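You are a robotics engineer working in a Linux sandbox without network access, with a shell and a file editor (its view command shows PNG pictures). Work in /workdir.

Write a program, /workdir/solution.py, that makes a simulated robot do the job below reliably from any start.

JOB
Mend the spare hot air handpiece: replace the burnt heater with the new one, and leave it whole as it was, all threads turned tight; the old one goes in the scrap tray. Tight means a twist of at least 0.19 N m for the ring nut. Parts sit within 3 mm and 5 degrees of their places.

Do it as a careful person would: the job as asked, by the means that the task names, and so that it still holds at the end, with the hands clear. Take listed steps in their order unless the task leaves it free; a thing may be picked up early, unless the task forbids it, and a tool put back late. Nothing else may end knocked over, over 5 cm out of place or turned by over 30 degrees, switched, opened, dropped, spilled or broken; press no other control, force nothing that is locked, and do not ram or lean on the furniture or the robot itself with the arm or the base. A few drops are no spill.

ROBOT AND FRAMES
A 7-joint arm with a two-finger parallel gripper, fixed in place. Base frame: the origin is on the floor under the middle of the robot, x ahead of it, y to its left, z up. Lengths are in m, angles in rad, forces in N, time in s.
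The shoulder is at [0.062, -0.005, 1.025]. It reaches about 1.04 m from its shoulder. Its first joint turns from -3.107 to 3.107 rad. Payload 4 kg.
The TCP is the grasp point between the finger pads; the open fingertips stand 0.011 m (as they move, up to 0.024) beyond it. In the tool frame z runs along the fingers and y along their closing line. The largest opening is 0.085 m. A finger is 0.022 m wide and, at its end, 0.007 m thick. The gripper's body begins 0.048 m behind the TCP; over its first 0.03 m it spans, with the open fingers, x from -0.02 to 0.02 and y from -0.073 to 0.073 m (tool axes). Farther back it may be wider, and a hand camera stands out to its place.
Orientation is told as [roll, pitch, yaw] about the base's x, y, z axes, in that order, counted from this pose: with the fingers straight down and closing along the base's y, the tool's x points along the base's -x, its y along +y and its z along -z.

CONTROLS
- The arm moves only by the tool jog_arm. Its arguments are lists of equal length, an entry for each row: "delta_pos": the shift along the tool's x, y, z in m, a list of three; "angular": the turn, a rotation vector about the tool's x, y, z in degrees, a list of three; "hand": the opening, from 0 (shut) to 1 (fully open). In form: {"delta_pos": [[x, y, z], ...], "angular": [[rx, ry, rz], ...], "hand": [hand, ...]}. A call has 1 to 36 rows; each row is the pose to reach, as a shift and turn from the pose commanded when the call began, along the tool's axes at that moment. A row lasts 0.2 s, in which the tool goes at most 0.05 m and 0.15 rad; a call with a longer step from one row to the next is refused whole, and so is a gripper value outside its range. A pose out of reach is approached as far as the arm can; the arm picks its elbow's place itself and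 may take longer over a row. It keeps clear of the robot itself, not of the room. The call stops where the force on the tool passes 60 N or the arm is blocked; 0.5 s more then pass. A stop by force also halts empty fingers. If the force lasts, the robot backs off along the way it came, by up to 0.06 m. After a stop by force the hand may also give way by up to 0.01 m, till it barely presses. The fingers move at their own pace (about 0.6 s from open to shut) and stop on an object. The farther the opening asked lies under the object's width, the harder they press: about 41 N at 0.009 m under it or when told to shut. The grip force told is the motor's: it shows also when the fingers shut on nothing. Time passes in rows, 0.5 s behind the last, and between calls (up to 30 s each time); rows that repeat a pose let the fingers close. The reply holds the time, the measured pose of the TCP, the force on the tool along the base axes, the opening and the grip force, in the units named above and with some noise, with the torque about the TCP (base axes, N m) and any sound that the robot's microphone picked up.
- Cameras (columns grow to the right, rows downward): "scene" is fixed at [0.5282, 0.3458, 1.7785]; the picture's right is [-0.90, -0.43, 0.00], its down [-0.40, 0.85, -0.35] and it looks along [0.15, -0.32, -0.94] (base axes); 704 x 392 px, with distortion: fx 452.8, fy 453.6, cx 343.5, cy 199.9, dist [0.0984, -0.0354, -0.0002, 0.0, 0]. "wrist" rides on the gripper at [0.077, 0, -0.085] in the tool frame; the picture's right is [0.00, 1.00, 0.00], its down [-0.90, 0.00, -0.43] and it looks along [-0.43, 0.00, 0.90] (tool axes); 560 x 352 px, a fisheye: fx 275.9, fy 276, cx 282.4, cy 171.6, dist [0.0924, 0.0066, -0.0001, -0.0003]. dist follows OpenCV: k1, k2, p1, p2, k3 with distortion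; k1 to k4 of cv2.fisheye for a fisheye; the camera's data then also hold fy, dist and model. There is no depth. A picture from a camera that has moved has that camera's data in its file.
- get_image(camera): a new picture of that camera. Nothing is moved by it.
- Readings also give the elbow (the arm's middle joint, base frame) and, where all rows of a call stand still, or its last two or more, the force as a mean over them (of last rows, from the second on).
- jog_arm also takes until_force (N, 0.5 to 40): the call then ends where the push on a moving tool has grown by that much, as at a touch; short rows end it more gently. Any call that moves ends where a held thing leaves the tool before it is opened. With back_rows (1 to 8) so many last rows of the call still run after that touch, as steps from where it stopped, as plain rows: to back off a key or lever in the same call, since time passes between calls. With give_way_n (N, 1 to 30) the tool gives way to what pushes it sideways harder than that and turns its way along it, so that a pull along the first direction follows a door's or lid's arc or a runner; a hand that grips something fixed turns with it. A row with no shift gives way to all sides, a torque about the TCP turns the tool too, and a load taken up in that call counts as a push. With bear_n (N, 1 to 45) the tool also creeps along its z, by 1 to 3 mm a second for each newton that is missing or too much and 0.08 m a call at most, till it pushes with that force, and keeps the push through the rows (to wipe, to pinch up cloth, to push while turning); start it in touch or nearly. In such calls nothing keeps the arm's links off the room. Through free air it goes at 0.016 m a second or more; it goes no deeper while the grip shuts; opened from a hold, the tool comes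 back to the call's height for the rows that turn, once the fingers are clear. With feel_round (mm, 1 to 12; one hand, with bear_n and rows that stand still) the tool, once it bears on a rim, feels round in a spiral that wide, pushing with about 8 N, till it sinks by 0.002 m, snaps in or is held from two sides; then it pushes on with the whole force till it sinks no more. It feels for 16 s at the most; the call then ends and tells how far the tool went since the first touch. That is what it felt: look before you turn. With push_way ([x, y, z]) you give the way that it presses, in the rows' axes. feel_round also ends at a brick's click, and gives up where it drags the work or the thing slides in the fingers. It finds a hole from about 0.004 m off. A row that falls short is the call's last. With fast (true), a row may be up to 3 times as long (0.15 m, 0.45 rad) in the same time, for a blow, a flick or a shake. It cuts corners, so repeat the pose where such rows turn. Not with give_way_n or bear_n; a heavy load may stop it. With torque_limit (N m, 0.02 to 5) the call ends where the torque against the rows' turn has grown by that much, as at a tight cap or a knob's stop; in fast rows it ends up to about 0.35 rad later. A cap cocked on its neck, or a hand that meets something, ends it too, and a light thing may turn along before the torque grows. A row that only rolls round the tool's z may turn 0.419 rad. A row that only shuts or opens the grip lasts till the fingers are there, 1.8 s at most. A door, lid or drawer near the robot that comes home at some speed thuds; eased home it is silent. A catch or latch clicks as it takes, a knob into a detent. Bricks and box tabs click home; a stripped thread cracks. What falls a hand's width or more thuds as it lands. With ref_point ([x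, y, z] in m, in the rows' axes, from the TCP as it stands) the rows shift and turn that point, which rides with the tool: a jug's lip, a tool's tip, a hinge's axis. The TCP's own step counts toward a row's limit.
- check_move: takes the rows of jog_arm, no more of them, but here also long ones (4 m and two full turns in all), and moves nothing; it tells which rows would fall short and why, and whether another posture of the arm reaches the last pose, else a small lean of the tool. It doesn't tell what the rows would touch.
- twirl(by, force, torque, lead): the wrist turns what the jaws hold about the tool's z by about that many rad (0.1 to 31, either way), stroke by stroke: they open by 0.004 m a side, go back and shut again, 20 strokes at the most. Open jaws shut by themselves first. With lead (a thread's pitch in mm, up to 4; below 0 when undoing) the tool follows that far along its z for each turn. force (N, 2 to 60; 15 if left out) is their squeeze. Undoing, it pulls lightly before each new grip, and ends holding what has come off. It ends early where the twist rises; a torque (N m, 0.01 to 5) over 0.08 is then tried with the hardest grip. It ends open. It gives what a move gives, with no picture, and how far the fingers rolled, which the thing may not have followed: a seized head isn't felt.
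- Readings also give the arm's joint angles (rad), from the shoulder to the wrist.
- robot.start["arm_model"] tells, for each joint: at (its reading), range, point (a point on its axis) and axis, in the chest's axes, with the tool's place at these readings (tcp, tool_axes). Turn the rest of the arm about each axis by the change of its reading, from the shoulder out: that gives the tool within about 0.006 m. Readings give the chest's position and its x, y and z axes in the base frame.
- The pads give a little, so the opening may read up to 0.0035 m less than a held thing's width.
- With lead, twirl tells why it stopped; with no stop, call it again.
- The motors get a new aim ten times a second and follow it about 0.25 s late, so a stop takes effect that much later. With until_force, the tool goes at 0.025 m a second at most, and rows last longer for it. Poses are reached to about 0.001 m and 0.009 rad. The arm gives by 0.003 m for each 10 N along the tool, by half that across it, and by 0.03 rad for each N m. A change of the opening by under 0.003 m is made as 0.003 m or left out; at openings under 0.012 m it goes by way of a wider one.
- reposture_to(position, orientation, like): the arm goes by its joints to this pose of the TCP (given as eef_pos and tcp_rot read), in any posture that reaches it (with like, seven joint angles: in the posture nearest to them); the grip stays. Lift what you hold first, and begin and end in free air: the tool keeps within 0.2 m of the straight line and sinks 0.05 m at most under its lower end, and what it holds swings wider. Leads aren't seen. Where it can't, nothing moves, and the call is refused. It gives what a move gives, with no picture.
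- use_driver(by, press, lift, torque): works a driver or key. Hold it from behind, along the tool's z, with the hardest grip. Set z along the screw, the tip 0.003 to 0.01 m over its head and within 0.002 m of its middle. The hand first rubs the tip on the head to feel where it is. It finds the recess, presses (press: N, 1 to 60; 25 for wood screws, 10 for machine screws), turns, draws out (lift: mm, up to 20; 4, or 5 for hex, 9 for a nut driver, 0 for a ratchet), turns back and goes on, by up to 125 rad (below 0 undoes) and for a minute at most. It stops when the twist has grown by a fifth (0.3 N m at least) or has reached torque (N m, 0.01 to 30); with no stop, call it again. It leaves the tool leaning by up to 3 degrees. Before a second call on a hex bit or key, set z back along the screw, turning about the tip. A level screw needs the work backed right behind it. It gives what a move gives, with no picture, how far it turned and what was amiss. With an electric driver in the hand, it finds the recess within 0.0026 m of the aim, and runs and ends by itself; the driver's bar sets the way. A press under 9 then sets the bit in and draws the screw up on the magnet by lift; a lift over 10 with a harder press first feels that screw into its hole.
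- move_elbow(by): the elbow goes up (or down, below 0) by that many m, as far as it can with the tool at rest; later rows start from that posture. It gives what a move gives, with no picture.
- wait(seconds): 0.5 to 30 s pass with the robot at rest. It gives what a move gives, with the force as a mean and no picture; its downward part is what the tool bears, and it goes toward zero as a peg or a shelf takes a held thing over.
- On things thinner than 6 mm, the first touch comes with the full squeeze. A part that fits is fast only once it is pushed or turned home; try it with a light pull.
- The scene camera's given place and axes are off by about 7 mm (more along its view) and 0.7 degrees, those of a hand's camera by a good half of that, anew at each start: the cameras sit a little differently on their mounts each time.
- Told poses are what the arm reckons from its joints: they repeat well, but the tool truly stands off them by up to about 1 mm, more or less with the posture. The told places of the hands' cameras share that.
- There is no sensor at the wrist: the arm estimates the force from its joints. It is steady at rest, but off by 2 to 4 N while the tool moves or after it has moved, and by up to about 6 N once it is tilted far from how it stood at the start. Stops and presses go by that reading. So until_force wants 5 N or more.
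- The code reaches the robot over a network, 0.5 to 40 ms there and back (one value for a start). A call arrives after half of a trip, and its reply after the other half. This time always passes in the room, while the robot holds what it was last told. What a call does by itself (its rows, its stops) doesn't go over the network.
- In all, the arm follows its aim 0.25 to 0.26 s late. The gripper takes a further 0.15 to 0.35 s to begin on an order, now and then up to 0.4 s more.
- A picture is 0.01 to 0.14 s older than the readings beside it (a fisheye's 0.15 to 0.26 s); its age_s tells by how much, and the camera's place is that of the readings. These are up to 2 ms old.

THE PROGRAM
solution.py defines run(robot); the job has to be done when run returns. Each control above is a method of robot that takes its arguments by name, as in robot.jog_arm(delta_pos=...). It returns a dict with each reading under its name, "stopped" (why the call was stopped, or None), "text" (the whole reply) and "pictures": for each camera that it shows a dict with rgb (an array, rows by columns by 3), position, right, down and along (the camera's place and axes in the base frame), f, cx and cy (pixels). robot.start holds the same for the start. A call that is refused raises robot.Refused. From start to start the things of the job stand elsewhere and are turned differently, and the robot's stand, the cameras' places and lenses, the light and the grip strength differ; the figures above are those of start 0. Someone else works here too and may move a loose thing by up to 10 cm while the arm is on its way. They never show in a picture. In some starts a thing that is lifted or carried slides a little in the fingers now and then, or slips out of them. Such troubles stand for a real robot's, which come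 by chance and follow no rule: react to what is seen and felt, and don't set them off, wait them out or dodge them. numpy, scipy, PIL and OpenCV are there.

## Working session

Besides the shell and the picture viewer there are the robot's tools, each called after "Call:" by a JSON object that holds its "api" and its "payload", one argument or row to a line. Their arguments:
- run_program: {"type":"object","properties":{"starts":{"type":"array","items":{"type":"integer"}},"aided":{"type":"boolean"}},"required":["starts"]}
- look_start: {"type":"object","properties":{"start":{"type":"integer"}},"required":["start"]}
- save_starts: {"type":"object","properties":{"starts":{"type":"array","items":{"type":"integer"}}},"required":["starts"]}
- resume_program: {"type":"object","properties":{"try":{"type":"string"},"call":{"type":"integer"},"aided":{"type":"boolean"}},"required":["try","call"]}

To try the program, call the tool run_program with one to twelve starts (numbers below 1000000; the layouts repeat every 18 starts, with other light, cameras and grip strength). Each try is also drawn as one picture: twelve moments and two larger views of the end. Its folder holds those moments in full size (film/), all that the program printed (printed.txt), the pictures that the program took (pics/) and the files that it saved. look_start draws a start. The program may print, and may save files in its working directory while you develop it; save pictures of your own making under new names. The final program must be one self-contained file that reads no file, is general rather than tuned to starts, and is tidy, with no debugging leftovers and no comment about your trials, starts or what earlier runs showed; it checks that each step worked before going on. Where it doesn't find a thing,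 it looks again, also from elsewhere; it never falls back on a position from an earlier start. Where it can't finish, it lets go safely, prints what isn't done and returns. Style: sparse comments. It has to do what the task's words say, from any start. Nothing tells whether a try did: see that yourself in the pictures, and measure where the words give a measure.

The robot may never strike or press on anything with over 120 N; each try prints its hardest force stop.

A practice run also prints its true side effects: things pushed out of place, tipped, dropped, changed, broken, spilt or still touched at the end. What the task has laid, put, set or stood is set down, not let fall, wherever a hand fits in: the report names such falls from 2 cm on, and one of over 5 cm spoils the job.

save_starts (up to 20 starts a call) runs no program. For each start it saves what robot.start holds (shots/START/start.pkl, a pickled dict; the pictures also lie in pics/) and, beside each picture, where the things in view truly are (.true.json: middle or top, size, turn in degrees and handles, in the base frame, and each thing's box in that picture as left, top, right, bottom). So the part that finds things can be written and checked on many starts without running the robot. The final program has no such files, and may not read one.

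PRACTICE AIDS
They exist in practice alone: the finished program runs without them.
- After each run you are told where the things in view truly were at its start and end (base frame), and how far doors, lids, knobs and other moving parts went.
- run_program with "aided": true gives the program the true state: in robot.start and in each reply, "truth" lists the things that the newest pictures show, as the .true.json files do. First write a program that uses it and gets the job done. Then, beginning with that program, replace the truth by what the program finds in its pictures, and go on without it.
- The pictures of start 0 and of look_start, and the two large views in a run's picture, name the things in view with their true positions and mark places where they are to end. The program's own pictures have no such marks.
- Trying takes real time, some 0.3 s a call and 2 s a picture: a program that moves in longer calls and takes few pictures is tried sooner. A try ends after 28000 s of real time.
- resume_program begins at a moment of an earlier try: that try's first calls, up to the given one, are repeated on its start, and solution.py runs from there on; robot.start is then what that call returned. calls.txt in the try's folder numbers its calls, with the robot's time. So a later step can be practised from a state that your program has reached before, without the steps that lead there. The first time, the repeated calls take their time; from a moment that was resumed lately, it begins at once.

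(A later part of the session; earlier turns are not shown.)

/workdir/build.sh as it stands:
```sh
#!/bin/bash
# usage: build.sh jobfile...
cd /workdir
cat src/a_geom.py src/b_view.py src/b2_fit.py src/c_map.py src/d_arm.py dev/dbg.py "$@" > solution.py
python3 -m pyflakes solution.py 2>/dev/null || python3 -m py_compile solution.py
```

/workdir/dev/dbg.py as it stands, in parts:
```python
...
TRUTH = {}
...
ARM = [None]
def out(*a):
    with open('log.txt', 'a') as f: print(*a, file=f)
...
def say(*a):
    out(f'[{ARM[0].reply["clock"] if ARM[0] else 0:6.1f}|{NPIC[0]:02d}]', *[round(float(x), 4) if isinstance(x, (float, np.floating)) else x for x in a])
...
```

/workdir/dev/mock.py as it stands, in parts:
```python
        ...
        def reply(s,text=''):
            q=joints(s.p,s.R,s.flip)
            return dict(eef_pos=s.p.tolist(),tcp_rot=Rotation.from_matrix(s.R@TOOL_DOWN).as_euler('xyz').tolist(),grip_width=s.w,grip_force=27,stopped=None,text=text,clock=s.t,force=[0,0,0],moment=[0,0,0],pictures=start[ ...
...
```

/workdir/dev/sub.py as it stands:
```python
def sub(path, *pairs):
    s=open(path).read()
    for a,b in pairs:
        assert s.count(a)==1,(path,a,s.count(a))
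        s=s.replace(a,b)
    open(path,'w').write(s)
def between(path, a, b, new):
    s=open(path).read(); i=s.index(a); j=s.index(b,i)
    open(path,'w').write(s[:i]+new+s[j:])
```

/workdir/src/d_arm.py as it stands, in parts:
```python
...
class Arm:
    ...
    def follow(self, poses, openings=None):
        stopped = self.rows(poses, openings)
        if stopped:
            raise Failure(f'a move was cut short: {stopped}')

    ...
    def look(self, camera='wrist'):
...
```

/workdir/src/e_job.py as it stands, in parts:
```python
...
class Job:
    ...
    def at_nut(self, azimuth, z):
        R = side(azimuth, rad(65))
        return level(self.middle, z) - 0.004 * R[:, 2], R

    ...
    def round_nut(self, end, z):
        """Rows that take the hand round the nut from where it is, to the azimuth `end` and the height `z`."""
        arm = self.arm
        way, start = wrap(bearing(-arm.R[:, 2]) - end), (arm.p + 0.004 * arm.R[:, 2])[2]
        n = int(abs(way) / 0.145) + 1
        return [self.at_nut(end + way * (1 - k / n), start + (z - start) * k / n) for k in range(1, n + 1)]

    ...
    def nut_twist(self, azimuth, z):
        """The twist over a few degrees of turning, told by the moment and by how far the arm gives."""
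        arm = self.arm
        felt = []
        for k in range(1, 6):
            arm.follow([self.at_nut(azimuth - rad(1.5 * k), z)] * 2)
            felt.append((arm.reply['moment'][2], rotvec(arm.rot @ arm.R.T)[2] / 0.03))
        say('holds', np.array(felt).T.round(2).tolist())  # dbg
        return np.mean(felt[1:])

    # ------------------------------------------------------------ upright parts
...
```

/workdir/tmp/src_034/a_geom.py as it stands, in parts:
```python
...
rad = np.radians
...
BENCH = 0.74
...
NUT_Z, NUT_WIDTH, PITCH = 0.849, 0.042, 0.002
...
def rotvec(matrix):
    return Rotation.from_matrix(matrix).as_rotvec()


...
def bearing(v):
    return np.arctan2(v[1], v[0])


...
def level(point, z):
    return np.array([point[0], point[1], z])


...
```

```bash
cd /workdir && cp solution.py tmp/solution_035.py && ls runs/035_start200 && tail -130 runs/035_start200/calls.txt | cut -c1-220 | head -100; cat dev/x5.py
```

```text
calls.txt
film
film.png
pics
printed.txt
solution.py
211 387.9 s jog_arm
212 388.8 s jog_arm
213 389.7 s jog_arm
214 390.6 s jog_arm
215 391.5 s jog_arm
216 393.8 s jog_arm
217 399.1 s jog_arm
218 401.7 s jog_arm
219 406.2 s jog_arm
220 409.7 s jog_arm
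221 414.3 s jog_arm
222 417.0 s jog_arm
223 421.7 s jog_arm
224 424.4 s jog_arm
225 428.7 s jog_arm
226 431.4 s jog_arm
227 435.8 s jog_arm
228 438.6 s jog_arm
229 443.2 s jog_arm
230 445.9 s jog_arm
231 450.4 s jog_arm
232 453.1 s jog_arm
233 457.8 s jog_arm
234 458.7 s jog_arm
235 459.6 s jog_arm
236 460.5 s jog_arm
237 461.4 s jog_arm
238 462.3 s jog_arm
239 464.7 s jog_arm
240 469.8 s jog_arm
241 470.7 s jog_arm
242 471.6 s jog_arm
243 472.5 s jog_arm
244 473.4 s jog_arm
245 474.3 s jog_arm
246 476.7 s jog_arm
247 480.8 s jog_arm
248 481.8 s jog_arm
249 482.9 s jog_arm
250 483.9 s jog_arm
251 484.8 s jog_arm
252 485.7 s jog_arm
253 488.8 s jog_arm
254 493.4 s jog_arm
255 494.3 s jog_arm
256 495.2 s jog_arm
257 496.1 s jog_arm
258 497.0 s jog_arm
259 497.9 s jog_arm
260 500.2 s jog_arm
261 505.9 s jog_arm
262 506.8 s jog_arm
263 507.7 s jog_arm
264 508.6 s jog_arm
265 509.5 s jog_arm
266 510.4 s jog_arm
267 512.7 s jog_arm
268 517.5 s jog_arm
269 518.4 s jog_arm
270 519.3 s jog_arm
271 520.2 s jog_arm
272 521.1 s jog_arm
273 522.0 s jog_arm
274 524.3 s jog_arm
275 528.7 s jog_arm
276 529.6 s jog_arm
277 530.5 s jog_arm
278 531.4 s jog_arm
279 532.3 s jog_arm
280 533.2 s jog_arm
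281 535.6 s jog_arm
282 539.9 s jog_arm
283 541.5 s jog_arm
284 542.4 s jog_arm
285 543.3 s jog_arm
286 544.2 s jog_arm
287 545.1 s jog_arm
288 547.8 s jog_arm
289 553.2 s jog_arm
290 554.2 s jog_arm
291 555.1 s jog_arm
292 556.0 s jog_arm
293 556.9 s jog_arm
294 557.8 s jog_arm
295 560.7 s jog_arm
296 565.3 s jog_arm
297 566.3 s jog_arm
298 567.2 s jog_arm
299 568.1 s jog_arm
300 569.0 s jog_arm
301 569.9 s jog_arm
302 572.2 s jog_arm
303 576.3 s jog_arm
304 577.2 s jog_arm
305 578.9 s jog_arm
306 579.8 s jog_arm
307 580.7 s jog_arm
308 581.6 s jog_arm
309 583.9 s jog_arm
310 588.1 s jog_arm

def run(robot):
    import glob
    for f in glob.glob('/workdir/runs/030_start*/state_barrel.pk'):
        s = pickle.load(open(f, 'rb'))
        if np.linalg.norm(s['arm']['p'] - np.array(robot.start['eef_pos'])) < 0.002 and str(round(robot.start['clock'], 1)) + '|' in open(f.replace('state_barrel.pk', 'log.txt')).read(): break
    say(f)
    job = RESTORE(robot, f); arm = job.arm
    holds = job.nut_holds
    def probe(azimuth, z):
        r = holds(azimuth, z)
        if r:
            def note(tag):
                arm.look()
                say(tag, 'cmd', round(np.degrees(bearing(-arm.R[:, 2])), 1), 'hand', round(np.degrees(bearing(-arm.rot[:, 2])), 2), 'nut', TRUTH['ring nut']['yaw'], 'M', arm.reply['moment'][2], 'lag', round(np.degrees(rotvec(arm.rot @ arm.R.T)[2]), 2), arm.reply['grip_force'])
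            note('tight')
            w = arm.opening
            job.regrip_nut(job.work + rad(15), z, w); note('regrip')
            for k in list(range(1, 13)) + list(range(11, -12, -1)):
                arm.follow([job.at_nut(job.work + rad(15 - 1.5 * k), z)] * 2); note(k)
        return r
    job.nut_holds = probe
    job.do_up_nut()
```

View /workdir/runs/035_start200/film.png

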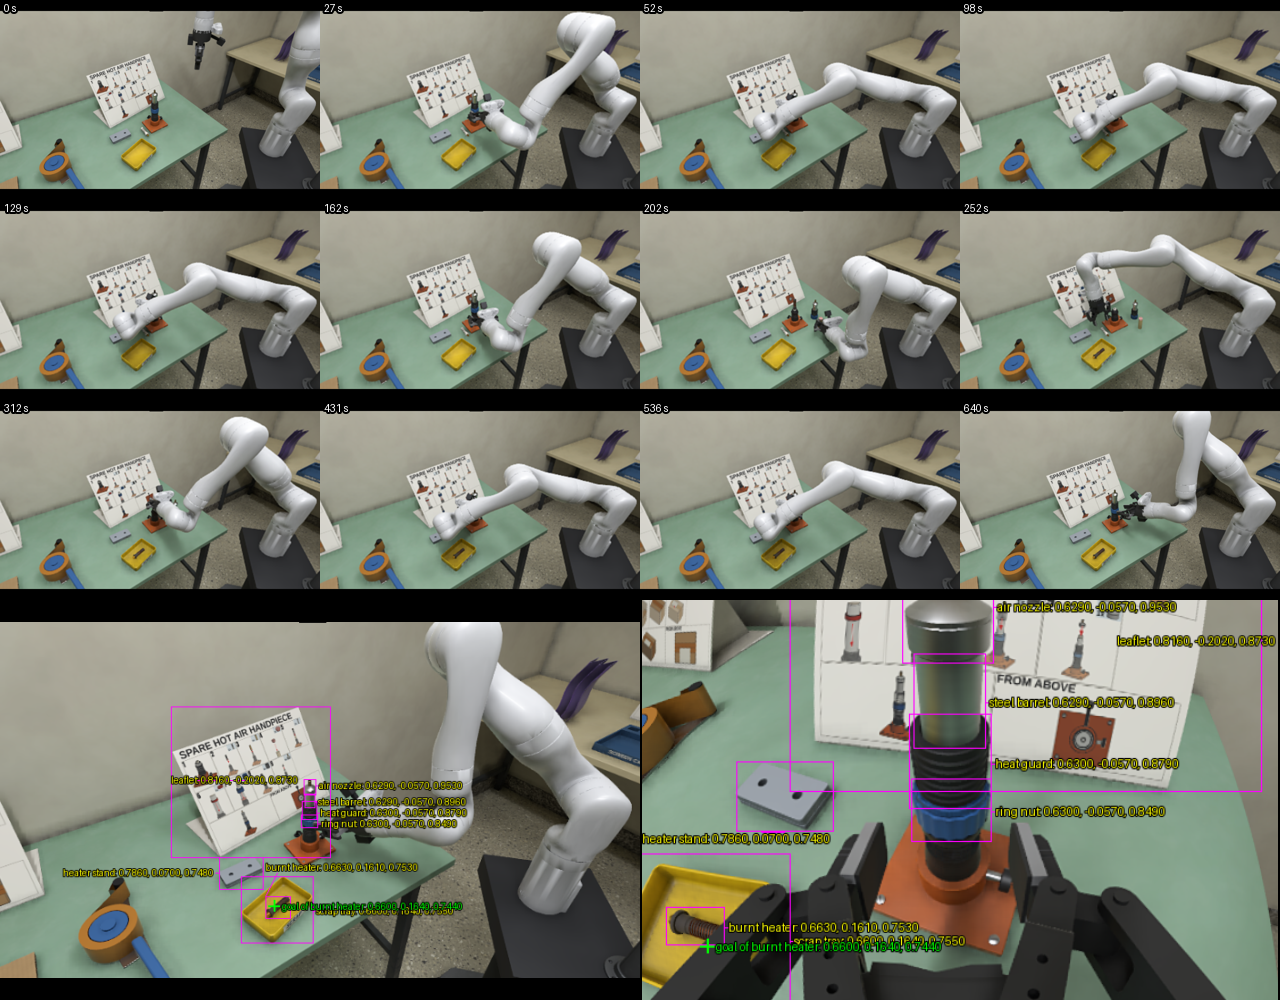

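```bash
cd /workdir && tail -14 runs/035_start200/calls.txt; tail -14 runs/035_start203/calls.txt; cat > dev/x6.py <<'E'

def run(robot):
    job = Job(robot); arm = job.arm
    ARM[0] = arm
    az0 = bearing(-arm.rot[:, 2])
    c = arm.pos + 0.004 * arm.rot[:, 2]
    job.middle = level(c, BENCH); z = NUT_Z - 0.0005
    say('start', arm.pos, np.degrees(az0), arm.width, arm.reply['grip_force'], c)
    arm.opening = 0.056
    arm.follow([arm.pose] * 2)
    def sweep(tag, w):
        rows = [arm.pose] + job.round_nut(az0 - rad(20), z) 
        arm.follow(rows, [0.056] * len(rows))
        rows = job.round_nut(az0, z)
        arm.follow(rows + rows[-1:] * 2, [0.056] * (len(rows) + 1) + [w])
        M, L, G = [], [], []
        for k in range(0, 21):
            arm.follow([job.at_nut(az0 - rad(1.5 * k), z)] * 2)
            M.append(arm.reply['moment'][2]); L.append(rotvec(arm.rot @ arm.R.T)[2] / 0.03); G.append(arm.reply['grip_force'])
        arm.look()
        say(tag, w, 'width', arm.width, 'grip', np.mean(G), 'nut', TRUTH['ring nut']['yaw'], 'F', arm.reply['force'])
        out('   M', np.round(M, 2).tolist(), np.mean(M[2:]).round(2)); out('   L', np.round(L, 2).tolist(), np.mean(L[2:]).round(2))
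    for w in (0.056, 0.038, 0.056, 0.035, 0.056, 0.033, 0.0, 0.056):
        sweep('sweep', w)
E
./build.sh src/e_job.py dev/x6.py
```

```text
327 614.9 s jog_arm
328 615.8 s jog_arm
329 616.7 s jog_arm
330 619.1 s jog_arm
331 623.3 s jog_arm
332 624.7 s jog_arm
333 625.6 s jog_arm
334 626.5 s jog_arm
335 627.4 s jog_arm
336 628.3 s jog_arm
337 630.7 s jog_arm
338 635.7 s jog_arm
339 636.8 s jog_arm
340 639.9 s jog_arm
320 613.1 s jog_arm
321 614.0 s jog_arm
322 614.9 s jog_arm
323 617.8 s jog_arm
324 622.2 s jog_arm
325 623.1 s jog_arm
326 624.0 s jog_arm
327 624.9 s jog_arm
328 625.8 s jog_arm
329 626.7 s jog_arm
330 630.0 s jog_arm
331 635.2 s jog_arm
332 636.4 s jog_arm
333 639.5 s jog_arm
```

Call:
{"api": "resume_program", "payload": {
  "try": "runs/035_start200",
  "call": 338,
  "aided": true
}}

```text
start 200: the program ran to its end; ended at 826 s after 201 calls; force stops 0; side effects: none; picture: runs/036_start200/film.png
truly, at the start (base frame, m): steel barrel middle [0.63, -0.057, 0.896], turned -135.0 degrees; heat guard middle [0.63, -0.057, 0.879], turned -135.0 degrees; new heater middle [0.667, 0.019, 0.749], turned 49.0 degrees; ring nut middle [0.63, -0.057, 0.849], turned -135.0 degrees; air nozzle middle [0.63, -0.057, 0.953], turned -135.0 degrees; scrap top [0.659, 0.164, 0.744], turned -118.0 degrees
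truly, at the end (base frame, m): steel barrel middle [0.629, -0.057, 0.896], turned -135.0 degrees; heat guard middle [0.63, -0.057, 0.879], turned -78.0 degrees; ring nut middle [0.63, -0.057, 0.849], turned -78.0 degrees; air nozzle middle [0.629, -0.057, 0.953], turned -135.0 degrees; burnt heater middle [0.663, 0.161, 0.753], turned 149.0 degrees; scrap top [0.66, 0.164, 0.744], turned -118.0 degrees; heater stand middle [0.786, 0.07, 0.748], turned -135.0 degrees; leaflet middle [0.816, -0.202, 0.873], turned -126.0 degrees; scrap tray middle [0.66, 0.164, 0.755], turned -118.0 degrees
```

Call:
{"api": "resume_program", "payload": {
  "try": "runs/035_start203",
  "call": 331,
  "aided": true
}}

```text
start 203: the program ran to its end; ended at 828 s after 201 calls; force stops 0; side effects: none; picture: runs/037_start203/film.png
truly, at the start (base frame, m): steel barrel middle [0.665, 0.049, 0.896], turned -135.0 degrees; heat guard middle [0.665, 0.049, 0.879], turned -135.0 degrees; new heater middle [0.798, 0.07, 0.749], turned 57.0 degrees; ring nut middle [0.665, 0.049, 0.849], turned -135.0 degrees; air nozzle middle [0.665, 0.049, 0.953], turned -135.0 degrees; scrap top [0.711, 0.221, 0.744], turned -140.0 degrees
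truly, at the end (base frame, m): steel barrel middle [0.665, 0.049, 0.896], turned -133.0 degrees; heat guard middle [0.665, 0.049, 0.879], turned -89.0 degrees; ring nut middle [0.665, 0.049, 0.849], turned -89.0 degrees; air nozzle middle [0.665, 0.049, 0.953], turned -133.0 degrees; burnt heater middle [0.71, 0.218, 0.753], turned 138.0 degrees; scrap top [0.712, 0.222, 0.744], turned -140.0 degrees; scrap tray middle [0.712, 0.222, 0.755], turned -140.0 degrees; heater stand middle [0.821, 0.176, 0.748], turned -135.0 degrees; leaflet middle [0.896, -0.082, 0.873], turned -140.0 degrees
```

```bash
cd /workdir && cat runs/036_start200/log.txt runs/037_start203/log.txt | cut -c1-220
```

```text
[ 635.7|00] start [ 0.6266 -0.0555  0.8501] 154.1292 0.0424 23.4 [ 0.6299 -0.0571  0.8484]
[ 659.8|01] sweep 0.056 width 0.056 grip 0.0619 nut -78.0 F [-0.1, -1.5, 0.3]
   M [0.04, -0.21, -0.07, 0.02, 0.07, 0.15, -0.08, -0.16, 0.08, -0.17, 0.13, 0.05, 0.02, -0.08, -0.17, 0.06, 0.0, 0.0, 0.08, 0.17, -0.06] 0.0
   L [0.01, 0.11, 0.15, 0.16, 0.26, 0.21, -0.02, 0.15, 0.09, 0.16, 0.16, 0.14, 0.15, 0.15, 0.16, 0.1, 0.17, 0.18, 0.12, 0.13, 0.23] 0.15
[ 683.2|02] sweep 0.038 width 0.0424 grip 20.1238 nut -78.0 F [-1.3, -5.1, -0.8]
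   M [-0.15, 0.21, 0.1, 0.03, 0.23, 0.23, 0.29, 0.45, 0.49, 0.59, 0.44, 0.38, 0.49, 0.56, 0.41, 0.24, 0.34, 0.33, 0.51, 0.31, 0.37] 0.36
   L [0.01, 0.23, 0.3, 0.41, 0.29, 0.47, 0.5, 0.61, 0.72, 0.5, 0.71, 0.47, 0.59, 0.59, 0.57, 0.64, 0.52, 0.59, 0.47, 0.54, 0.42] 0.52
[ 706.3|03] sweep 0.056 width 0.0564 grip 0.0571 nut -78.0 F [1.1, -3.1, -0.3]
   M [-0.22, 0.22, 0.0, 0.09, -0.01, 0.08, -0.14, -0.03, 0.19, 0.15, -0.13, 0.05, 0.11, 0.14, -0.01, 0.12, 0.17, -0.01, 0.15, 0.28, -0.08] 0.06
   L [0.09, 0.16, 0.13, 0.17, 0.21, 0.25, 0.26, 0.26, 0.24, 0.18, 0.08, 0.22, 0.29, 0.06, 0.18, 0.08, 0.15, 0.19, 0.2, 0.21, 0.15] 0.18
[ 730.9|04] sweep 0.035 width 0.0424 grip 21.1286 nut -78.0 F [-2.3, -5.2, -0.1]
   M [-0.1, 0.32, 0.04, 0.13, 0.27, 0.18, 0.38, 0.55, 0.82, 0.74, 0.85, 0.66, 0.63, 0.52, 0.57, 0.4, 0.43, 0.13, 0.38, 0.4, 0.5] 0.45
   L [0.05, 0.29, 0.4, 0.15, 0.29, 0.49, 0.5, 0.67, 0.61, 0.81, 0.59, 0.73, 0.59, 0.63, 0.64, 0.65, 0.5, 0.54, 0.48, 0.44, 0.45] 0.54
[ 753.7|05] sweep 0.056 width 0.0564 grip 0.081 nut -78.0 F [0.4, -2.2, -0.5]
   M [-0.39, -0.01, -0.01, -0.14, 0.08, -0.15, 0.0, 0.01, -0.08, 0.28, 0.1, -0.03, 0.31, -0.08, 0.1, 0.0, 0.17, 0.01, 0.09, 0.2, 0.12] 0.05
   L [0.02, 0.19, 0.23, 0.24, 0.13, 0.14, 0.28, 0.08, 0.09, 0.16, 0.13, 0.21, 0.18, 0.16, 0.16, 0.14, 0.3, 0.24, 0.29, 0.32, 0.1] 0.19
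[ 777.8|06] sweep 0.033 width 0.0424 grip 33.9 nut -78.0 F [-2.7, -7.0, 0.2]
   M [-0.15, 0.47, -0.01, 0.07, 0.29, 0.23, 0.42, 0.78, 0.78, 0.93, 0.96, 1.05, 0.96, 0.5, 0.68, 0.94, 0.72, 0.6, 0.58, 0.62, 0.59] 0.62
   L [0.04, 0.62, 0.49, 0.45, 0.52, 0.65, 0.82, 0.83, 1.03, 1.09, 0.9, 0.97, 1.07, 0.84, 0.87, 0.82, 0.82, 0.7, 0.71, 0.75, 0.56] 0.78
[ 802.8|07] sweep 0.0 width 0.0424 grip 34.0714 nut -78.0 F [0.3, -5.5, -0.9]
   M [-0.49, 0.26, 0.24, 0.08, 0.32, 0.54, 0.6, 0.52, 0.99, 0.95, 0.85, 0.93, 0.73, 0.45, 0.68, 0.72, 0.61, 0.71, 0.4, 0.23, 0.33] 0.57
   L [0.1, 0.5, 0.57, 0.55, 0.45, 0.66, 0.86, 0.93, 1.16, 1.25, 0.99, 0.99, 0.88, 1.07, 0.79, 0.73, 0.7, 0.82, 0.62, 0.79, 0.6] 0.81
[ 826.4|08] sweep 0.056 width 0.056 grip 0.0333 nut -78.0 F [1.1, -1.2, -1.1]
   M [0.1, 0.12, -0.12, -0.26, 0.02, -0.17, -0.05, 0.15, -0.03, 0.09, 0.07, -0.17, 0.02, -0.14, 0.03, 0.02, -0.19, -0.16, -0.01, 0.13, -0.09] -0.05
   L [0.07, 0.37, 0.05, 0.25, 0.26, 0.27, 0.34, 0.17, 0.18, 0.21, 0.28, 0.29, 0.26, 0.34, 0.24, 0.34, 0.11, 0.06, 0.09, 0.2, 0.21] 0.22
[ 635.2|00] start [0.6625 0.0487 0.85  ] 175.0536 0.0424 26.9 [0.6661 0.0484 0.8483]
[ 659.4|01] sweep 0.056 width 0.0564 grip 0.0524 nut -89.0 F [-0.8, -0.1, 1.1]
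   M [0.06, 0.06, -0.01, 0.08, -0.05, 0.03, -0.03, 0.03, -0.05, 0.08, 0.08, 0.12, 0.03, 0.07, 0.15, 0.17, 0.09, 0.08, 0.2, 0.28, 0.27] 0.09
   L [-0.22, -0.06, -0.11, -0.05, -0.04, -0.1, -0.12, -0.12, -0.05, 0.02, -0.03, -0.06, 0.07, 0.02, 0.01, 0.02, 0.09, -0.1, 0.0, 0.05, -0.13] -0.03
   posture 666.3 [-0.003  0.918 -0.351  2.218 -0.456 -1.21   0.293] [ 0.2582  0.8727  0.      2.2268 -0.3983 -1.0961  0.0208]
[ 684.1|02] sweep 0.038 width 0.0424 grip 20.0381 nut -89.0 F [-0.8, -1.8, 0.8]
   M [0.33, 0.36, 0.34, 0.37, 0.29, 0.32, 0.26, 0.38, 0.55, 0.69, 0.61, 0.66, 0.76, 0.7, 0.74, 0.72, 0.7, 0.65, 0.62, 0.63, 0.6] 0.56
   L [0.0, 0.21, 0.26, 0.22, 0.19, 0.23, 0.33, 0.37, 0.51, 0.57, 0.57, 0.63, 0.67, 0.42, 0.62, 0.59, 0.27, 0.4, 0.48, 0.24, 0.41] 0.42
[ 707.3|03] sweep 0.056 width 0.0564 grip 0.081 nut -89.0 F [-1.5, 0.3, 0.2]
   M [0.04, 0.18, 0.02, 0.05, -0.06, 0.17, -0.03, 0.08, 0.07, -0.01, -0.14, 0.13, 0.09, 0.18, 0.27, 0.15, 0.15, 0.18, 0.23, 0.2, 0.26] 0.1
   L [-0.09, -0.09, -0.05, 0.06, -0.04, -0.03, -0.03, 0.14, -0.02, 0.02, 0.06, -0.07, -0.03, -0.06, -0.11, -0.05, 0.02, -0.0, -0.03, 0.01, 0.15] -0.0
[ 732.9|04] sweep 0.035 width 0.0424 grip 26.1857 nut -89.0 F [0.4, -3.3, 0.3]
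   M [-0.13, 0.13, 0.35, 0.19, 0.21, 0.27, 0.45, 0.61, 0.76, 0.82, 0.93, 0.92, 0.86, 0.83, 0.79, 0.71, 0.64, 0.61, 0.75, 0.88, 0.73] 0.65
   L [0.03, 0.37, 0.44, 0.38, 0.34, 0.34, 0.21, 0.74, 0.6, 0.68, 0.88, 0.81, 0.66, 0.8, 0.57, 0.52, 0.62, 0.47, 0.61, 0.63, 0.43] 0.57
   posture 751.3 [ 0.161  0.974 -0.461  1.997 -1.037 -1.328  0.428] [ 0.4826  0.9002  0.      2.0057 -1.1007 -1.0164  0.2447]
[ 755.9|05] sweep 0.056 width 0.0564 grip 0.0714 nut -89.0 F [-0.4, 0.8, 1.7]
   M [0.23, 0.1, -0.03, -0.06, 0.14, 0.16, 0.19, 0.06, 0.08, 0.0, -0.09, 0.01, 0.03, 0.02, 0.01, 0.19, 0.14, 0.22, 0.09, 0.13, 0.14] 0.08
   L [-0.11, 0.06, 0.1, 0.2, -0.05, 0.12, -0.08, -0.01, 0.0, 0.0, 0.01, 0.05, 0.05, 0.06, -0.06, 0.07, 0.11, 0.13, 0.14, -0.05, 0.08] 0.05
[ 780.0|06] sweep 0.033 width 0.0424 grip 41.8 nut -89.0 F [-0.2, -3.0, 0.7]
   M [0.05, 0.41, 0.57, 0.43, 0.56, 0.67, 0.71, 0.85, 1.1, 1.32, 1.39, 1.3, 1.11, 1.18, 1.12, 1.25, 1.17, 1.1, 1.01, 0.99, 0.88] 0.98
   L [-0.17, 0.41, 0.56, 0.42, 0.55, 0.52, 0.67, 0.76, 0.97, 1.08, 1.36, 1.11, 0.9, 0.99, 1.17, 0.83, 1.0, 0.99, 0.84, 0.83, 0.6] 0.85
[ 804.4|07] sweep 0.0 width 0.0424 grip 42.2 nut -89.0 F [0.0, -4.0, 0.9]
   M [-0.4, 0.31, 0.45, 0.53, 0.52, 0.58, 0.58, 0.46, 1.04, 1.28, 1.37, 1.27, 1.05, 1.13, 1.14, 0.98, 1.05, 1.16, 0.99, 0.66, 0.66] 0.89
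   L [-0.07, 0.31, 0.63, 0.42, 0.42, 0.58, 0.77, 0.72, 1.01, 1.16, 1.29, 1.17, 0.99, 0.95, 0.89, 0.91, 0.97, 0.94, 0.75, 0.58, 0.63] 0.83
[ 827.9|08] sweep 0.056 width 0.056 grip 0.0524 nut -89.0 F [-1.5, 0.4, 0.6]
   M [-0.07, 0.12, 0.28, 0.18, 0.05, 0.09, 0.07, 0.07, 0.11, -0.08, -0.19, 0.0, -0.06, 0.15, 0.17, 0.08, 0.1, -0.01, 0.11, 0.07, 0.22] 0.07
   L [0.13, 0.0, 0.01, 0.12, 0.02, 0.03, 0.1, 0.07, 0.08, 0.12, 0.16, 0.26, 0.06, 0.13, 0.01, 0.01, 0.02, 0.03, 0.13, 0.1, 0.08] 0.08
```

```bash
cd /workdir && cat > tmp/edit.py <<'E'
exec(open('dev/sub.py').read())
sub('src/e_job.py',
('''        """The twist over a few degrees of turning, told by the moment and by how far the arm gives."""
''', '''        """The mean twist over one rib of the nut, told by the moment and by how far the arm gives."""
'''),
("""        for k in range(1, 6):
            arm.follow([self.at_nut(azimuth - rad(1.5 * k), z)] * 2)
""", """        for degrees in range(3, 31, 3):
            arm.follow([self.at_nut(azimuth - rad(degrees), z)] * 2)
"""),
("        return np.mean(felt[1:])\n", "        return np.mean(felt)\n"))
E
python3 tmp/edit.py; ./build.sh src/e_job.py && python3 dev/mock.py 0 0 2>&1 | tail -2; sed -n '/def do_up_nut/,/upright parts/p' src/e_job.py
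```

```text
0 0 ok t 339 cpu 3 least -0.03 flips 4 relay 0 r 0.83  grip 30.0 0.027 0.041  grip 30.0 0.027 0.041
    def do_up_nut(self):
        arm = self.arm
        low, high = self.arc
        self.reach_nut(high, self.nut_top, 0.0)
        # With a moderate grip the pads slip long before the thread can strip.
        squeeze = 0.0 if arm.reply['grip_force'] < 30 else NUT_WIDTH - 0.004
        done, held, loose, z = 0.0, 0, [], self.nut_top
        for stroke in range(int((self.undone + 3 * np.pi) / (high - low)) + 6):
            if stroke in (3, 4):
                loose.append(self.nut_twist(high, z))
            elif stroke > 4 and done > self.undone - np.pi:
                self.twist = self.nut_twist(high, z) - np.mean(loose)
                say('twist', self.twist, arm.reply['grip_force'])  # dbg
                held += self.twist > 0.28
                if held == 2:
                    return self.leave_nut(z)
                if 0.15 < self.twist < 0.35 and squeeze > NUT_WIDTH - 0.0065:
                    squeeze -= 0.001
            z = max(self.nut_top - PITCH * (done + high - low) / (2 * np.pi), NUT_Z)
            z -= 0.002 if done < np.pi else 0.0005
            arm.rows(self.round_nut(low, z), torque_limit=0.55)
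            done += wrap(high - bearing(-arm.R[:, 2]))
            say('done', done / 2 / np.pi, arm.reply['stopped'] and 'stopped', arm.reply['moment'][2], np.degrees(rotvec(arm.rot @ arm.R.T)[2]), arm.reply['grip_force'], arm.pos[2])  # dbg
            self.regrip_nut(high, z, squeeze)
        raise Failure('the ring nut does not come tight')

    def nut_twist(self, azimuth, z):
        """The mean twist over one rib of the nut, told by the moment and by how far the arm gives."""
        arm = self.arm
        felt = []
        for degrees in range(3, 31, 3):
            arm.follow([self.at_nut(azimuth - rad(degrees), z)] * 2)
            felt.append((arm.reply['moment'][2], rotvec(arm.rot @ arm.R.T)[2] / 0.03))
        say('holds', np.array(felt).T.round(2).tolist())  # dbg
        return np.mean(felt)

    # ------------------------------------------------------------ upright parts
```

Call:
{"api": "run_program", "payload": {
  "starts": [200,203,205,206,210,207,105,110,112,113,114,115],
  "aided": true
}}

```text
start 200: the program ran to its end; ended at 569 s after 349 calls; force stops 0; side effects: none; picture: runs/038_start200/film.png
truly, at the start (base frame, m): steel barrel middle [0.63, -0.057, 0.896], turned -135.0 degrees; heat guard middle [0.63, -0.057, 0.879], turned -135.0 degrees; new heater middle [0.667, 0.019, 0.749], turned 49.0 degrees; ring nut middle [0.63, -0.057, 0.849], turned -135.0 degrees; air nozzle middle [0.63, -0.057, 0.953], turned -135.0 degrees; scrap top [0.659, 0.164, 0.744], turned -118.0 degrees
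truly, at the end (base frame, m): steel barrel middle [0.63, -0.057, 0.896], turned -135.0 degrees; heat guard middle [0.63, -0.057, 0.879], turned -80.0 degrees; ring nut middle [0.63, -0.057, 0.849], turned -80.0 degrees; air nozzle middle [0.63, -0.057, 0.953], turned -135.0 degrees; burnt heater middle [0.661, 0.163, 0.754], turned 150.0 degrees; scrap top [0.66, 0.164, 0.744], turned -118.0 degrees; scrap tray middle [0.66, 0.164, 0.755], turned -118.0 degrees; heater stand middle [0.786, 0.07, 0.748], turned -135.0 degrees; leaflet middle [0.816, -0.202, 0.873], turned -126.0 degrees
Done: the heater is replaced, and the ring nut holds a twist of about 0.38 N m.

start 203: the program ran to its end; ended at 552 s after 329 calls; force stops 0; side effects: none; picture: runs/038_start203/film.png
truly, at the start (base frame, m): steel barrel middle [0.665, 0.049, 0.896], turned -135.0 degrees; heat guard middle [0.665, 0.049, 0.879], turned -135.0 degrees; new heater middle [0.798, 0.07, 0.749], turned 57.0 degrees; ring nut middle [0.665, 0.049, 0.849], turned -135.0 degrees; air nozzle middle [0.665, 0.049, 0.953], turned -135.0 degrees; scrap top [0.711, 0.221, 0.744], turned -140.0 degrees
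truly, at the end (base frame, m): steel barrel middle [0.665, 0.049, 0.896], turned -133.0 degrees; heat guard middle [0.665, 0.049, 0.879], turned -86.0 degrees; ring nut middle [0.665, 0.049, 0.849], turned -86.0 degrees; air nozzle middle [0.665, 0.049, 0.953], turned -133.0 degrees; burnt heater middle [0.711, 0.217, 0.754], turned 138.0 degrees; scrap top [0.711, 0.221, 0.744], turned -140.0 degrees; scrap tray middle [0.711, 0.221, 0.755], turned -140.0 degrees; heater stand middle [0.821, 0.176, 0.748], turned -135.0 degrees; leaflet middle [0.896, -0.082, 0.873], turned -140.0 degrees
Done: the heater is replaced, and the ring nut holds a twist of about 0.38 N m.

start 205: the program ran to its end; ended at 666 s after 427 calls; force stops 0; side effects: none; picture: runs/038_start205/film.png
truly, at the start (base frame, m): steel barrel middle [0.63, -0.057, 0.896], turned -135.0 degrees; heat guard middle [0.63, -0.057, 0.879], turned -135.0 degrees; new heater middle [0.692, 0.048, 0.749], turned -129.0 degrees; ring nut middle [0.63, -0.057, 0.849], turned -135.0 degrees; air nozzle middle [0.63, -0.057, 0.953], turned -135.0 degrees; scrap top [0.631, 0.119, 0.744], turned -145.0 degrees
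truly, at the end (base frame, m): steel barrel middle [0.63, -0.057, 0.896], turned -135.0 degrees; heat guard middle [0.63, -0.058, 0.879], turned -96.0 degrees; ring nut middle [0.63, -0.057, 0.849], turned -95.0 degrees; air nozzle middle [0.63, -0.057, 0.953], turned -135.0 degrees; burnt heater middle [0.633, 0.117, 0.754], turned 116.0 degrees; scrap top [0.631, 0.119, 0.744], turned -145.0 degrees; scrap tray middle [0.631, 0.119, 0.755], turned -145.0 degrees; heater stand middle [0.786, 0.07, 0.748], turned -135.0 degrees; leaflet middle [0.791, -0.261, 0.873], turned -144.0 degrees
Done: the heater is replaced, and the ring nut holds a twist of about 0.45 N m.

start 206: the program ran to its end; ended at 641 s after 389 calls; force stops 0; side effects: none; picture: runs/038_start206/film.png
truly, at the start (base frame, m): steel barrel middle [0.63, -0.057, 0.896], turned -135.0 degrees; heat guard middle [0.63, -0.057, 0.879], turned -135.0 degrees; new heater middle [0.595, -0.125, 0.755], turned -173.0 degrees; ring nut middle [0.63, -0.057, 0.849], turned -135.0 degrees; air nozzle middle [0.63, -0.057, 0.953], turned -135.0 degrees; scrap top [0.708, 0.141, 0.744], turned -132.0 degrees; scrap tray middle [0.708, 0.141, 0.755], turned -132.0 degrees
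truly, at the end (base frame, m): steel barrel middle [0.63, -0.057, 0.896], turned -136.0 degrees; heat guard middle [0.63, -0.057, 0.879], turned -83.0 degrees; ring nut middle [0.63, -0.057, 0.849], turned -83.0 degrees; air nozzle middle [0.63, -0.057, 0.953], turned -136.0 degrees; burnt heater middle [0.709, 0.142, 0.754], turned 130.0 degrees; scrap top [0.704, 0.144, 0.744], turned -133.0 degrees; scrap tray middle [0.704, 0.144, 0.755], turned -133.0 degrees; heater stand middle [0.786, 0.07, 0.748], turned -135.0 degrees; leaflet middle [0.807, -0.28, 0.873], turned -147.0 degrees
Done: the heater is replaced, and the ring nut holds a twist of about 0.33 N m.

start 210: the program ran to its end; ended at 558 s after 325 calls; force stops 0; side effects: none; picture: runs/038_start210/film.png
truly, at the start (base frame, m): steel barrel middle [0.665, 0.12, 0.896], turned -135.0 degrees; heat guard middle [0.665, 0.12, 0.879], turned -135.0 degrees; new heater middle [0.542, 0.184, 0.749], turned -145.0 degrees; ring nut middle [0.665, 0.12, 0.849], turned -135.0 degrees; air nozzle middle [0.665, 0.12, 0.953], turned -135.0 degrees; scrap top [0.642, 0.274, 0.744], turned -144.0 degrees
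truly, at the end (base frame, m): steel barrel middle [0.666, 0.12, 0.896], turned -135.0 degrees; heat guard middle [0.665, 0.12, 0.879], turned -102.0 degrees; ring nut middle [0.665, 0.12, 0.849], turned -102.0 degrees; air nozzle middle [0.666, 0.12, 0.953], turned -135.0 degrees; burnt heater middle [0.642, 0.277, 0.754], turned 130.0 degrees; scrap top [0.644, 0.274, 0.744], turned -144.0 degrees; scrap tray middle [0.644, 0.274, 0.755], turned -144.0 degrees; heater stand middle [0.821, 0.247, 0.748], turned -135.0 degrees; leaflet middle [0.84, -0.099, 0.873], turned -130.0 degrees
Done: the heater is replaced, and the ring nut holds a twist of about 0.38 N m.

start 207: the program ran to its end; ended at 564 s after 333 calls; force stops 0; side effects: none; picture: runs/038_start207/film.png
truly, at the start (base frame, m): steel barrel middle [0.665, -0.022, 0.896], turned -135.0 degrees; heat guard middle [0.665, -0.022, 0.879], turned -135.0 degrees; new heater middle [0.761, -0.024, 0.749], turned -150.0 degrees; ring nut middle [0.665, -0.022, 0.849], turned -135.0 degrees; air nozzle middle [0.665, -0.022, 0.953], turned -135.0 degrees; scrap top [0.687, 0.179, 0.744], turned -160.0 degrees
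truly, at the end (base frame, m): steel barrel middle [0.666, -0.022, 0.896], turned -134.0 degrees; heat guard middle [0.666, -0.022, 0.879], turned -89.0 degrees; ring nut middle [0.665, -0.022, 0.849], turned -89.0 degrees; air nozzle middle [0.666, -0.022, 0.953], turned -134.0 degrees; burnt heater middle [0.674, 0.171, 0.754], turned 121.0 degrees; scrap top [0.688, 0.179, 0.744], turned -160.0 degrees; scrap tray middle [0.688, 0.179, 0.755], turned -160.0 degrees; heater stand middle [0.821, 0.105, 0.748], turned -135.0 degrees; leaflet middle [0.913, -0.132, 0.873], turned -118.0 degrees
Done: the heater is replaced, and the ring nut holds a twist of about 0.54 N m.

start 105: the program ran to its end; ended at 567 s after 338 calls; force stops 0; side effects: none; picture: runs/038_start105/film.png
truly, at the start (base frame, m): steel barrel middle [0.665, 0.049, 0.896], turned -135.0 degrees; heat guard middle [0.665, 0.049, 0.879], turned -135.0 degrees; new heater middle [0.729, 0.126, 0.749], turned -63.0 degrees; ring nut middle [0.665, 0.049, 0.849], turned -135.0 degrees; air nozzle middle [0.665, 0.049, 0.953], turned -135.0 degrees; scrap top [0.634, 0.222, 0.744], turned -129.0 degrees
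truly, at the end (base frame, m): steel barrel middle [0.665, 0.048, 0.896], turned -132.0 degrees; heat guard middle [0.665, 0.049, 0.879], turned -103.0 degrees; ring nut middle [0.665, 0.049, 0.849], turned -103.0 degrees; air nozzle middle [0.665, 0.048, 0.953], turned -132.0 degrees; burnt heater middle [0.635, 0.222, 0.753], turned 140.0 degrees; scrap tray middle [0.634, 0.222, 0.755], turned -129.0 degrees; heater stand middle [0.821, 0.176, 0.748], turned -135.0 degrees; leaflet middle [0.804, -0.121, 0.873], turned -152.0 degrees
Done: the heater is replaced, and the ring nut holds a twist of about 0.33 N m.

start 110: the program ran to its end; ended at 571 s after 330 calls; force stops 0; side effects: none; picture: runs/038_start110/film.png
truly, at the start (base frame, m): steel barrel middle [0.63, -0.057, 0.896], turned -135.0 degrees; heat guard middle [0.63, -0.057, 0.879], turned -135.0 degrees; new heater middle [0.667, 0.019, 0.749], turned 49.0 degrees; ring nut middle [0.63, -0.057, 0.849], turned -135.0 degrees; air nozzle middle [0.63, -0.057, 0.953], turned -135.0 degrees; scrap top [0.659, 0.164, 0.744], turned -118.0 degrees
truly, at the end (base frame, m): steel barrel middle [0.63, -0.058, 0.896], turned -135.0 degrees; heat guard middle [0.63, -0.057, 0.879], turned -79.0 degrees; ring nut middle [0.63, -0.057, 0.849], turned -79.0 degrees; air nozzle middle [0.63, -0.058, 0.953], turned -135.0 degrees; burnt heater middle [0.662, 0.166, 0.753], turned 150.0 degrees; scrap top [0.66, 0.164, 0.744], turned -118.0 degrees; scrap tray middle [0.66, 0.164, 0.755], turned -118.0 degrees; heater stand middle [0.786, 0.07, 0.748], turned -135.0 degrees; leaflet middle [0.816, -0.202, 0.873], turned -126.0 degrees
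Done: the heater is replaced, and the ring nut holds a twist of about 0.46 N m.

start 112: the program ran to its end; ended at 746 s after 502 calls; force stops 0; side effects: none; picture: runs/038_start112/film.png
truly, at the start (base frame, m): steel barrel middle [0.605, -0.086, 0.896], turned 180.0 degrees; heat guard middle [0.605, -0.086, 0.879], turned 180.0 degrees; new heater middle [0.521, -0.024, 0.749], turned 153.0 degrees; ring nut middle [0.605, -0.086, 0.849], turned 180.0 degrees; air nozzle middle [0.605, -0.086, 0.953], turned 180.0 degrees; scrap top [0.718, 0.066, 0.744], turned 157.0 degrees
truly, at the end (base frame, m): steel barrel middle [0.605, -0.086, 0.896], turned -177.0 degrees; heat guard middle [0.605, -0.086, 0.879], turned -143.0 degrees; ring nut middle [0.605, -0.086, 0.849], turned -143.0 degrees; air nozzle middle [0.605, -0.086, 0.953], turned -177.0 degrees; burnt heater middle [0.716, 0.063, 0.754], turned 67.0 degrees; scrap top [0.718, 0.065, 0.744], turned 157.0 degrees; scrap tray middle [0.718, 0.065, 0.755], turned 157.0 degrees; heater stand middle [0.805, -0.106, 0.748], turned 180.0 degrees; leaflet middle [0.7, -0.33, 0.873], turned -165.0 degrees
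Done: the heater is replaced, and the ring nut holds a twist of about 0.49 N m.

start 113: the program ran to its end; ended at 557 s after 322 calls; force stops 0; side effects: none; picture: runs/038_start113/film.png
truly, at the start (base frame, m): steel barrel middle [0.665, 0.049, 0.896], turned -135.0 degrees; heat guard middle [0.665, 0.049, 0.879], turned -135.0 degrees; new heater middle [0.798, 0.07, 0.749], turned 57.0 degrees; ring nut middle [0.665, 0.049, 0.849], turned -135.0 degrees; air nozzle middle [0.665, 0.049, 0.953], turned -135.0 degrees; scrap top [0.711, 0.221, 0.744], turned -140.0 degrees
truly, at the end (base frame, m): steel barrel middle [0.665, 0.049, 0.896], turned -133.0 degrees; heat guard middle [0.665, 0.049, 0.879], turned -67.0 degrees; ring nut middle [0.665, 0.049, 0.849], turned -72.0 degrees; air nozzle middle [0.665, 0.049, 0.953], turned -133.0 degrees; burnt heater middle [0.715, 0.216, 0.753], turned 138.0 degrees; scrap top [0.712, 0.221, 0.744], turned -140.0 degrees; scrap tray middle [0.712, 0.221, 0.755], turned -140.0 degrees; heater stand middle [0.821, 0.176, 0.748], turned -135.0 degrees; leaflet middle [0.896, -0.082, 0.873], turned -140.0 degrees
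Done: the heater is replaced, and the ring nut holds a twist of about 0.43 N m.

start 114: the program ran to its end; ended at 592 s after 353 calls; force stops 0; side effects: none; picture: runs/038_start114/film.png
truly, at the start (base frame, m): steel barrel middle [0.63, -0.057, 0.896], turned -135.0 degrees; heat guard middle [0.63, -0.057, 0.879], turned -135.0 degrees; new heater middle [0.498, -0.03, 0.749], turned 93.0 degrees; ring nut middle [0.63, -0.057, 0.849], turned -135.0 degrees; air nozzle middle [0.63, -0.057, 0.953], turned -135.0 degrees; scrap top [0.659, 0.149, 0.744], turned -122.0 degrees
truly, at the end (base frame, m): steel barrel middle [0.63, -0.057, 0.896], turned -136.0 degrees; heat guard middle [0.63, -0.057, 0.879], turned -66.0 degrees; ring nut middle [0.63, -0.057, 0.849], turned -79.0 degrees; air nozzle middle [0.63, -0.057, 0.953], turned -136.0 degrees; burnt heater middle [0.654, 0.152, 0.753], turned 147.0 degrees; scrap top [0.659, 0.149, 0.744], turned -122.0 degrees; scrap tray middle [0.659, 0.149, 0.755], turned -122.0 degrees; heater stand middle [0.786, 0.07, 0.748], turned -135.0 degrees; leaflet middle [0.818, -0.171, 0.873], turned -149.0 degrees
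Done: the heater is replaced, and the ring nut holds a twist of about 0.33 N m.

start 115: the program ran to its end; ended at 768 s after 533 calls; force stops 0; side effects: none; picture: runs/038_start115/film.png
truly, at the start (base frame, m): steel barrel middle [0.63, -0.057, 0.896], turned -135.0 degrees; heat guard middle [0.63, -0.057, 0.879], turned -135.0 degrees; new heater middle [0.692, 0.048, 0.749], turned -129.0 degrees; ring nut middle [0.63, -0.057, 0.849], turned -135.0 degrees; air nozzle middle [0.63, -0.057, 0.953], turned -135.0 degrees; scrap top [0.631, 0.119, 0.744], turned -145.0 degrees
truly, at the end (base frame, m): steel barrel middle [0.63, -0.058, 0.896], turned -134.0 degrees; heat guard middle [0.63, -0.057, 0.879], turned -104.0 degrees; ring nut middle [0.63, -0.057, 0.849], turned -104.0 degrees; air nozzle middle [0.63, -0.058, 0.953], turned -134.0 degrees; burnt heater middle [0.635, 0.117, 0.753], turned 117.0 degrees; scrap top [0.631, 0.119, 0.744], turned -145.0 degrees; scrap tray middle [0.631, 0.119, 0.755], turned -145.0 degrees; heater stand middle [0.786, 0.07, 0.748], turned -135.0 degrees; leaflet middle [0.791, -0.261, 0.873], turned -144.0 degrees
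Done: the heater is replaced, and the ring nut holds a twist of about 0.42 N m.
```

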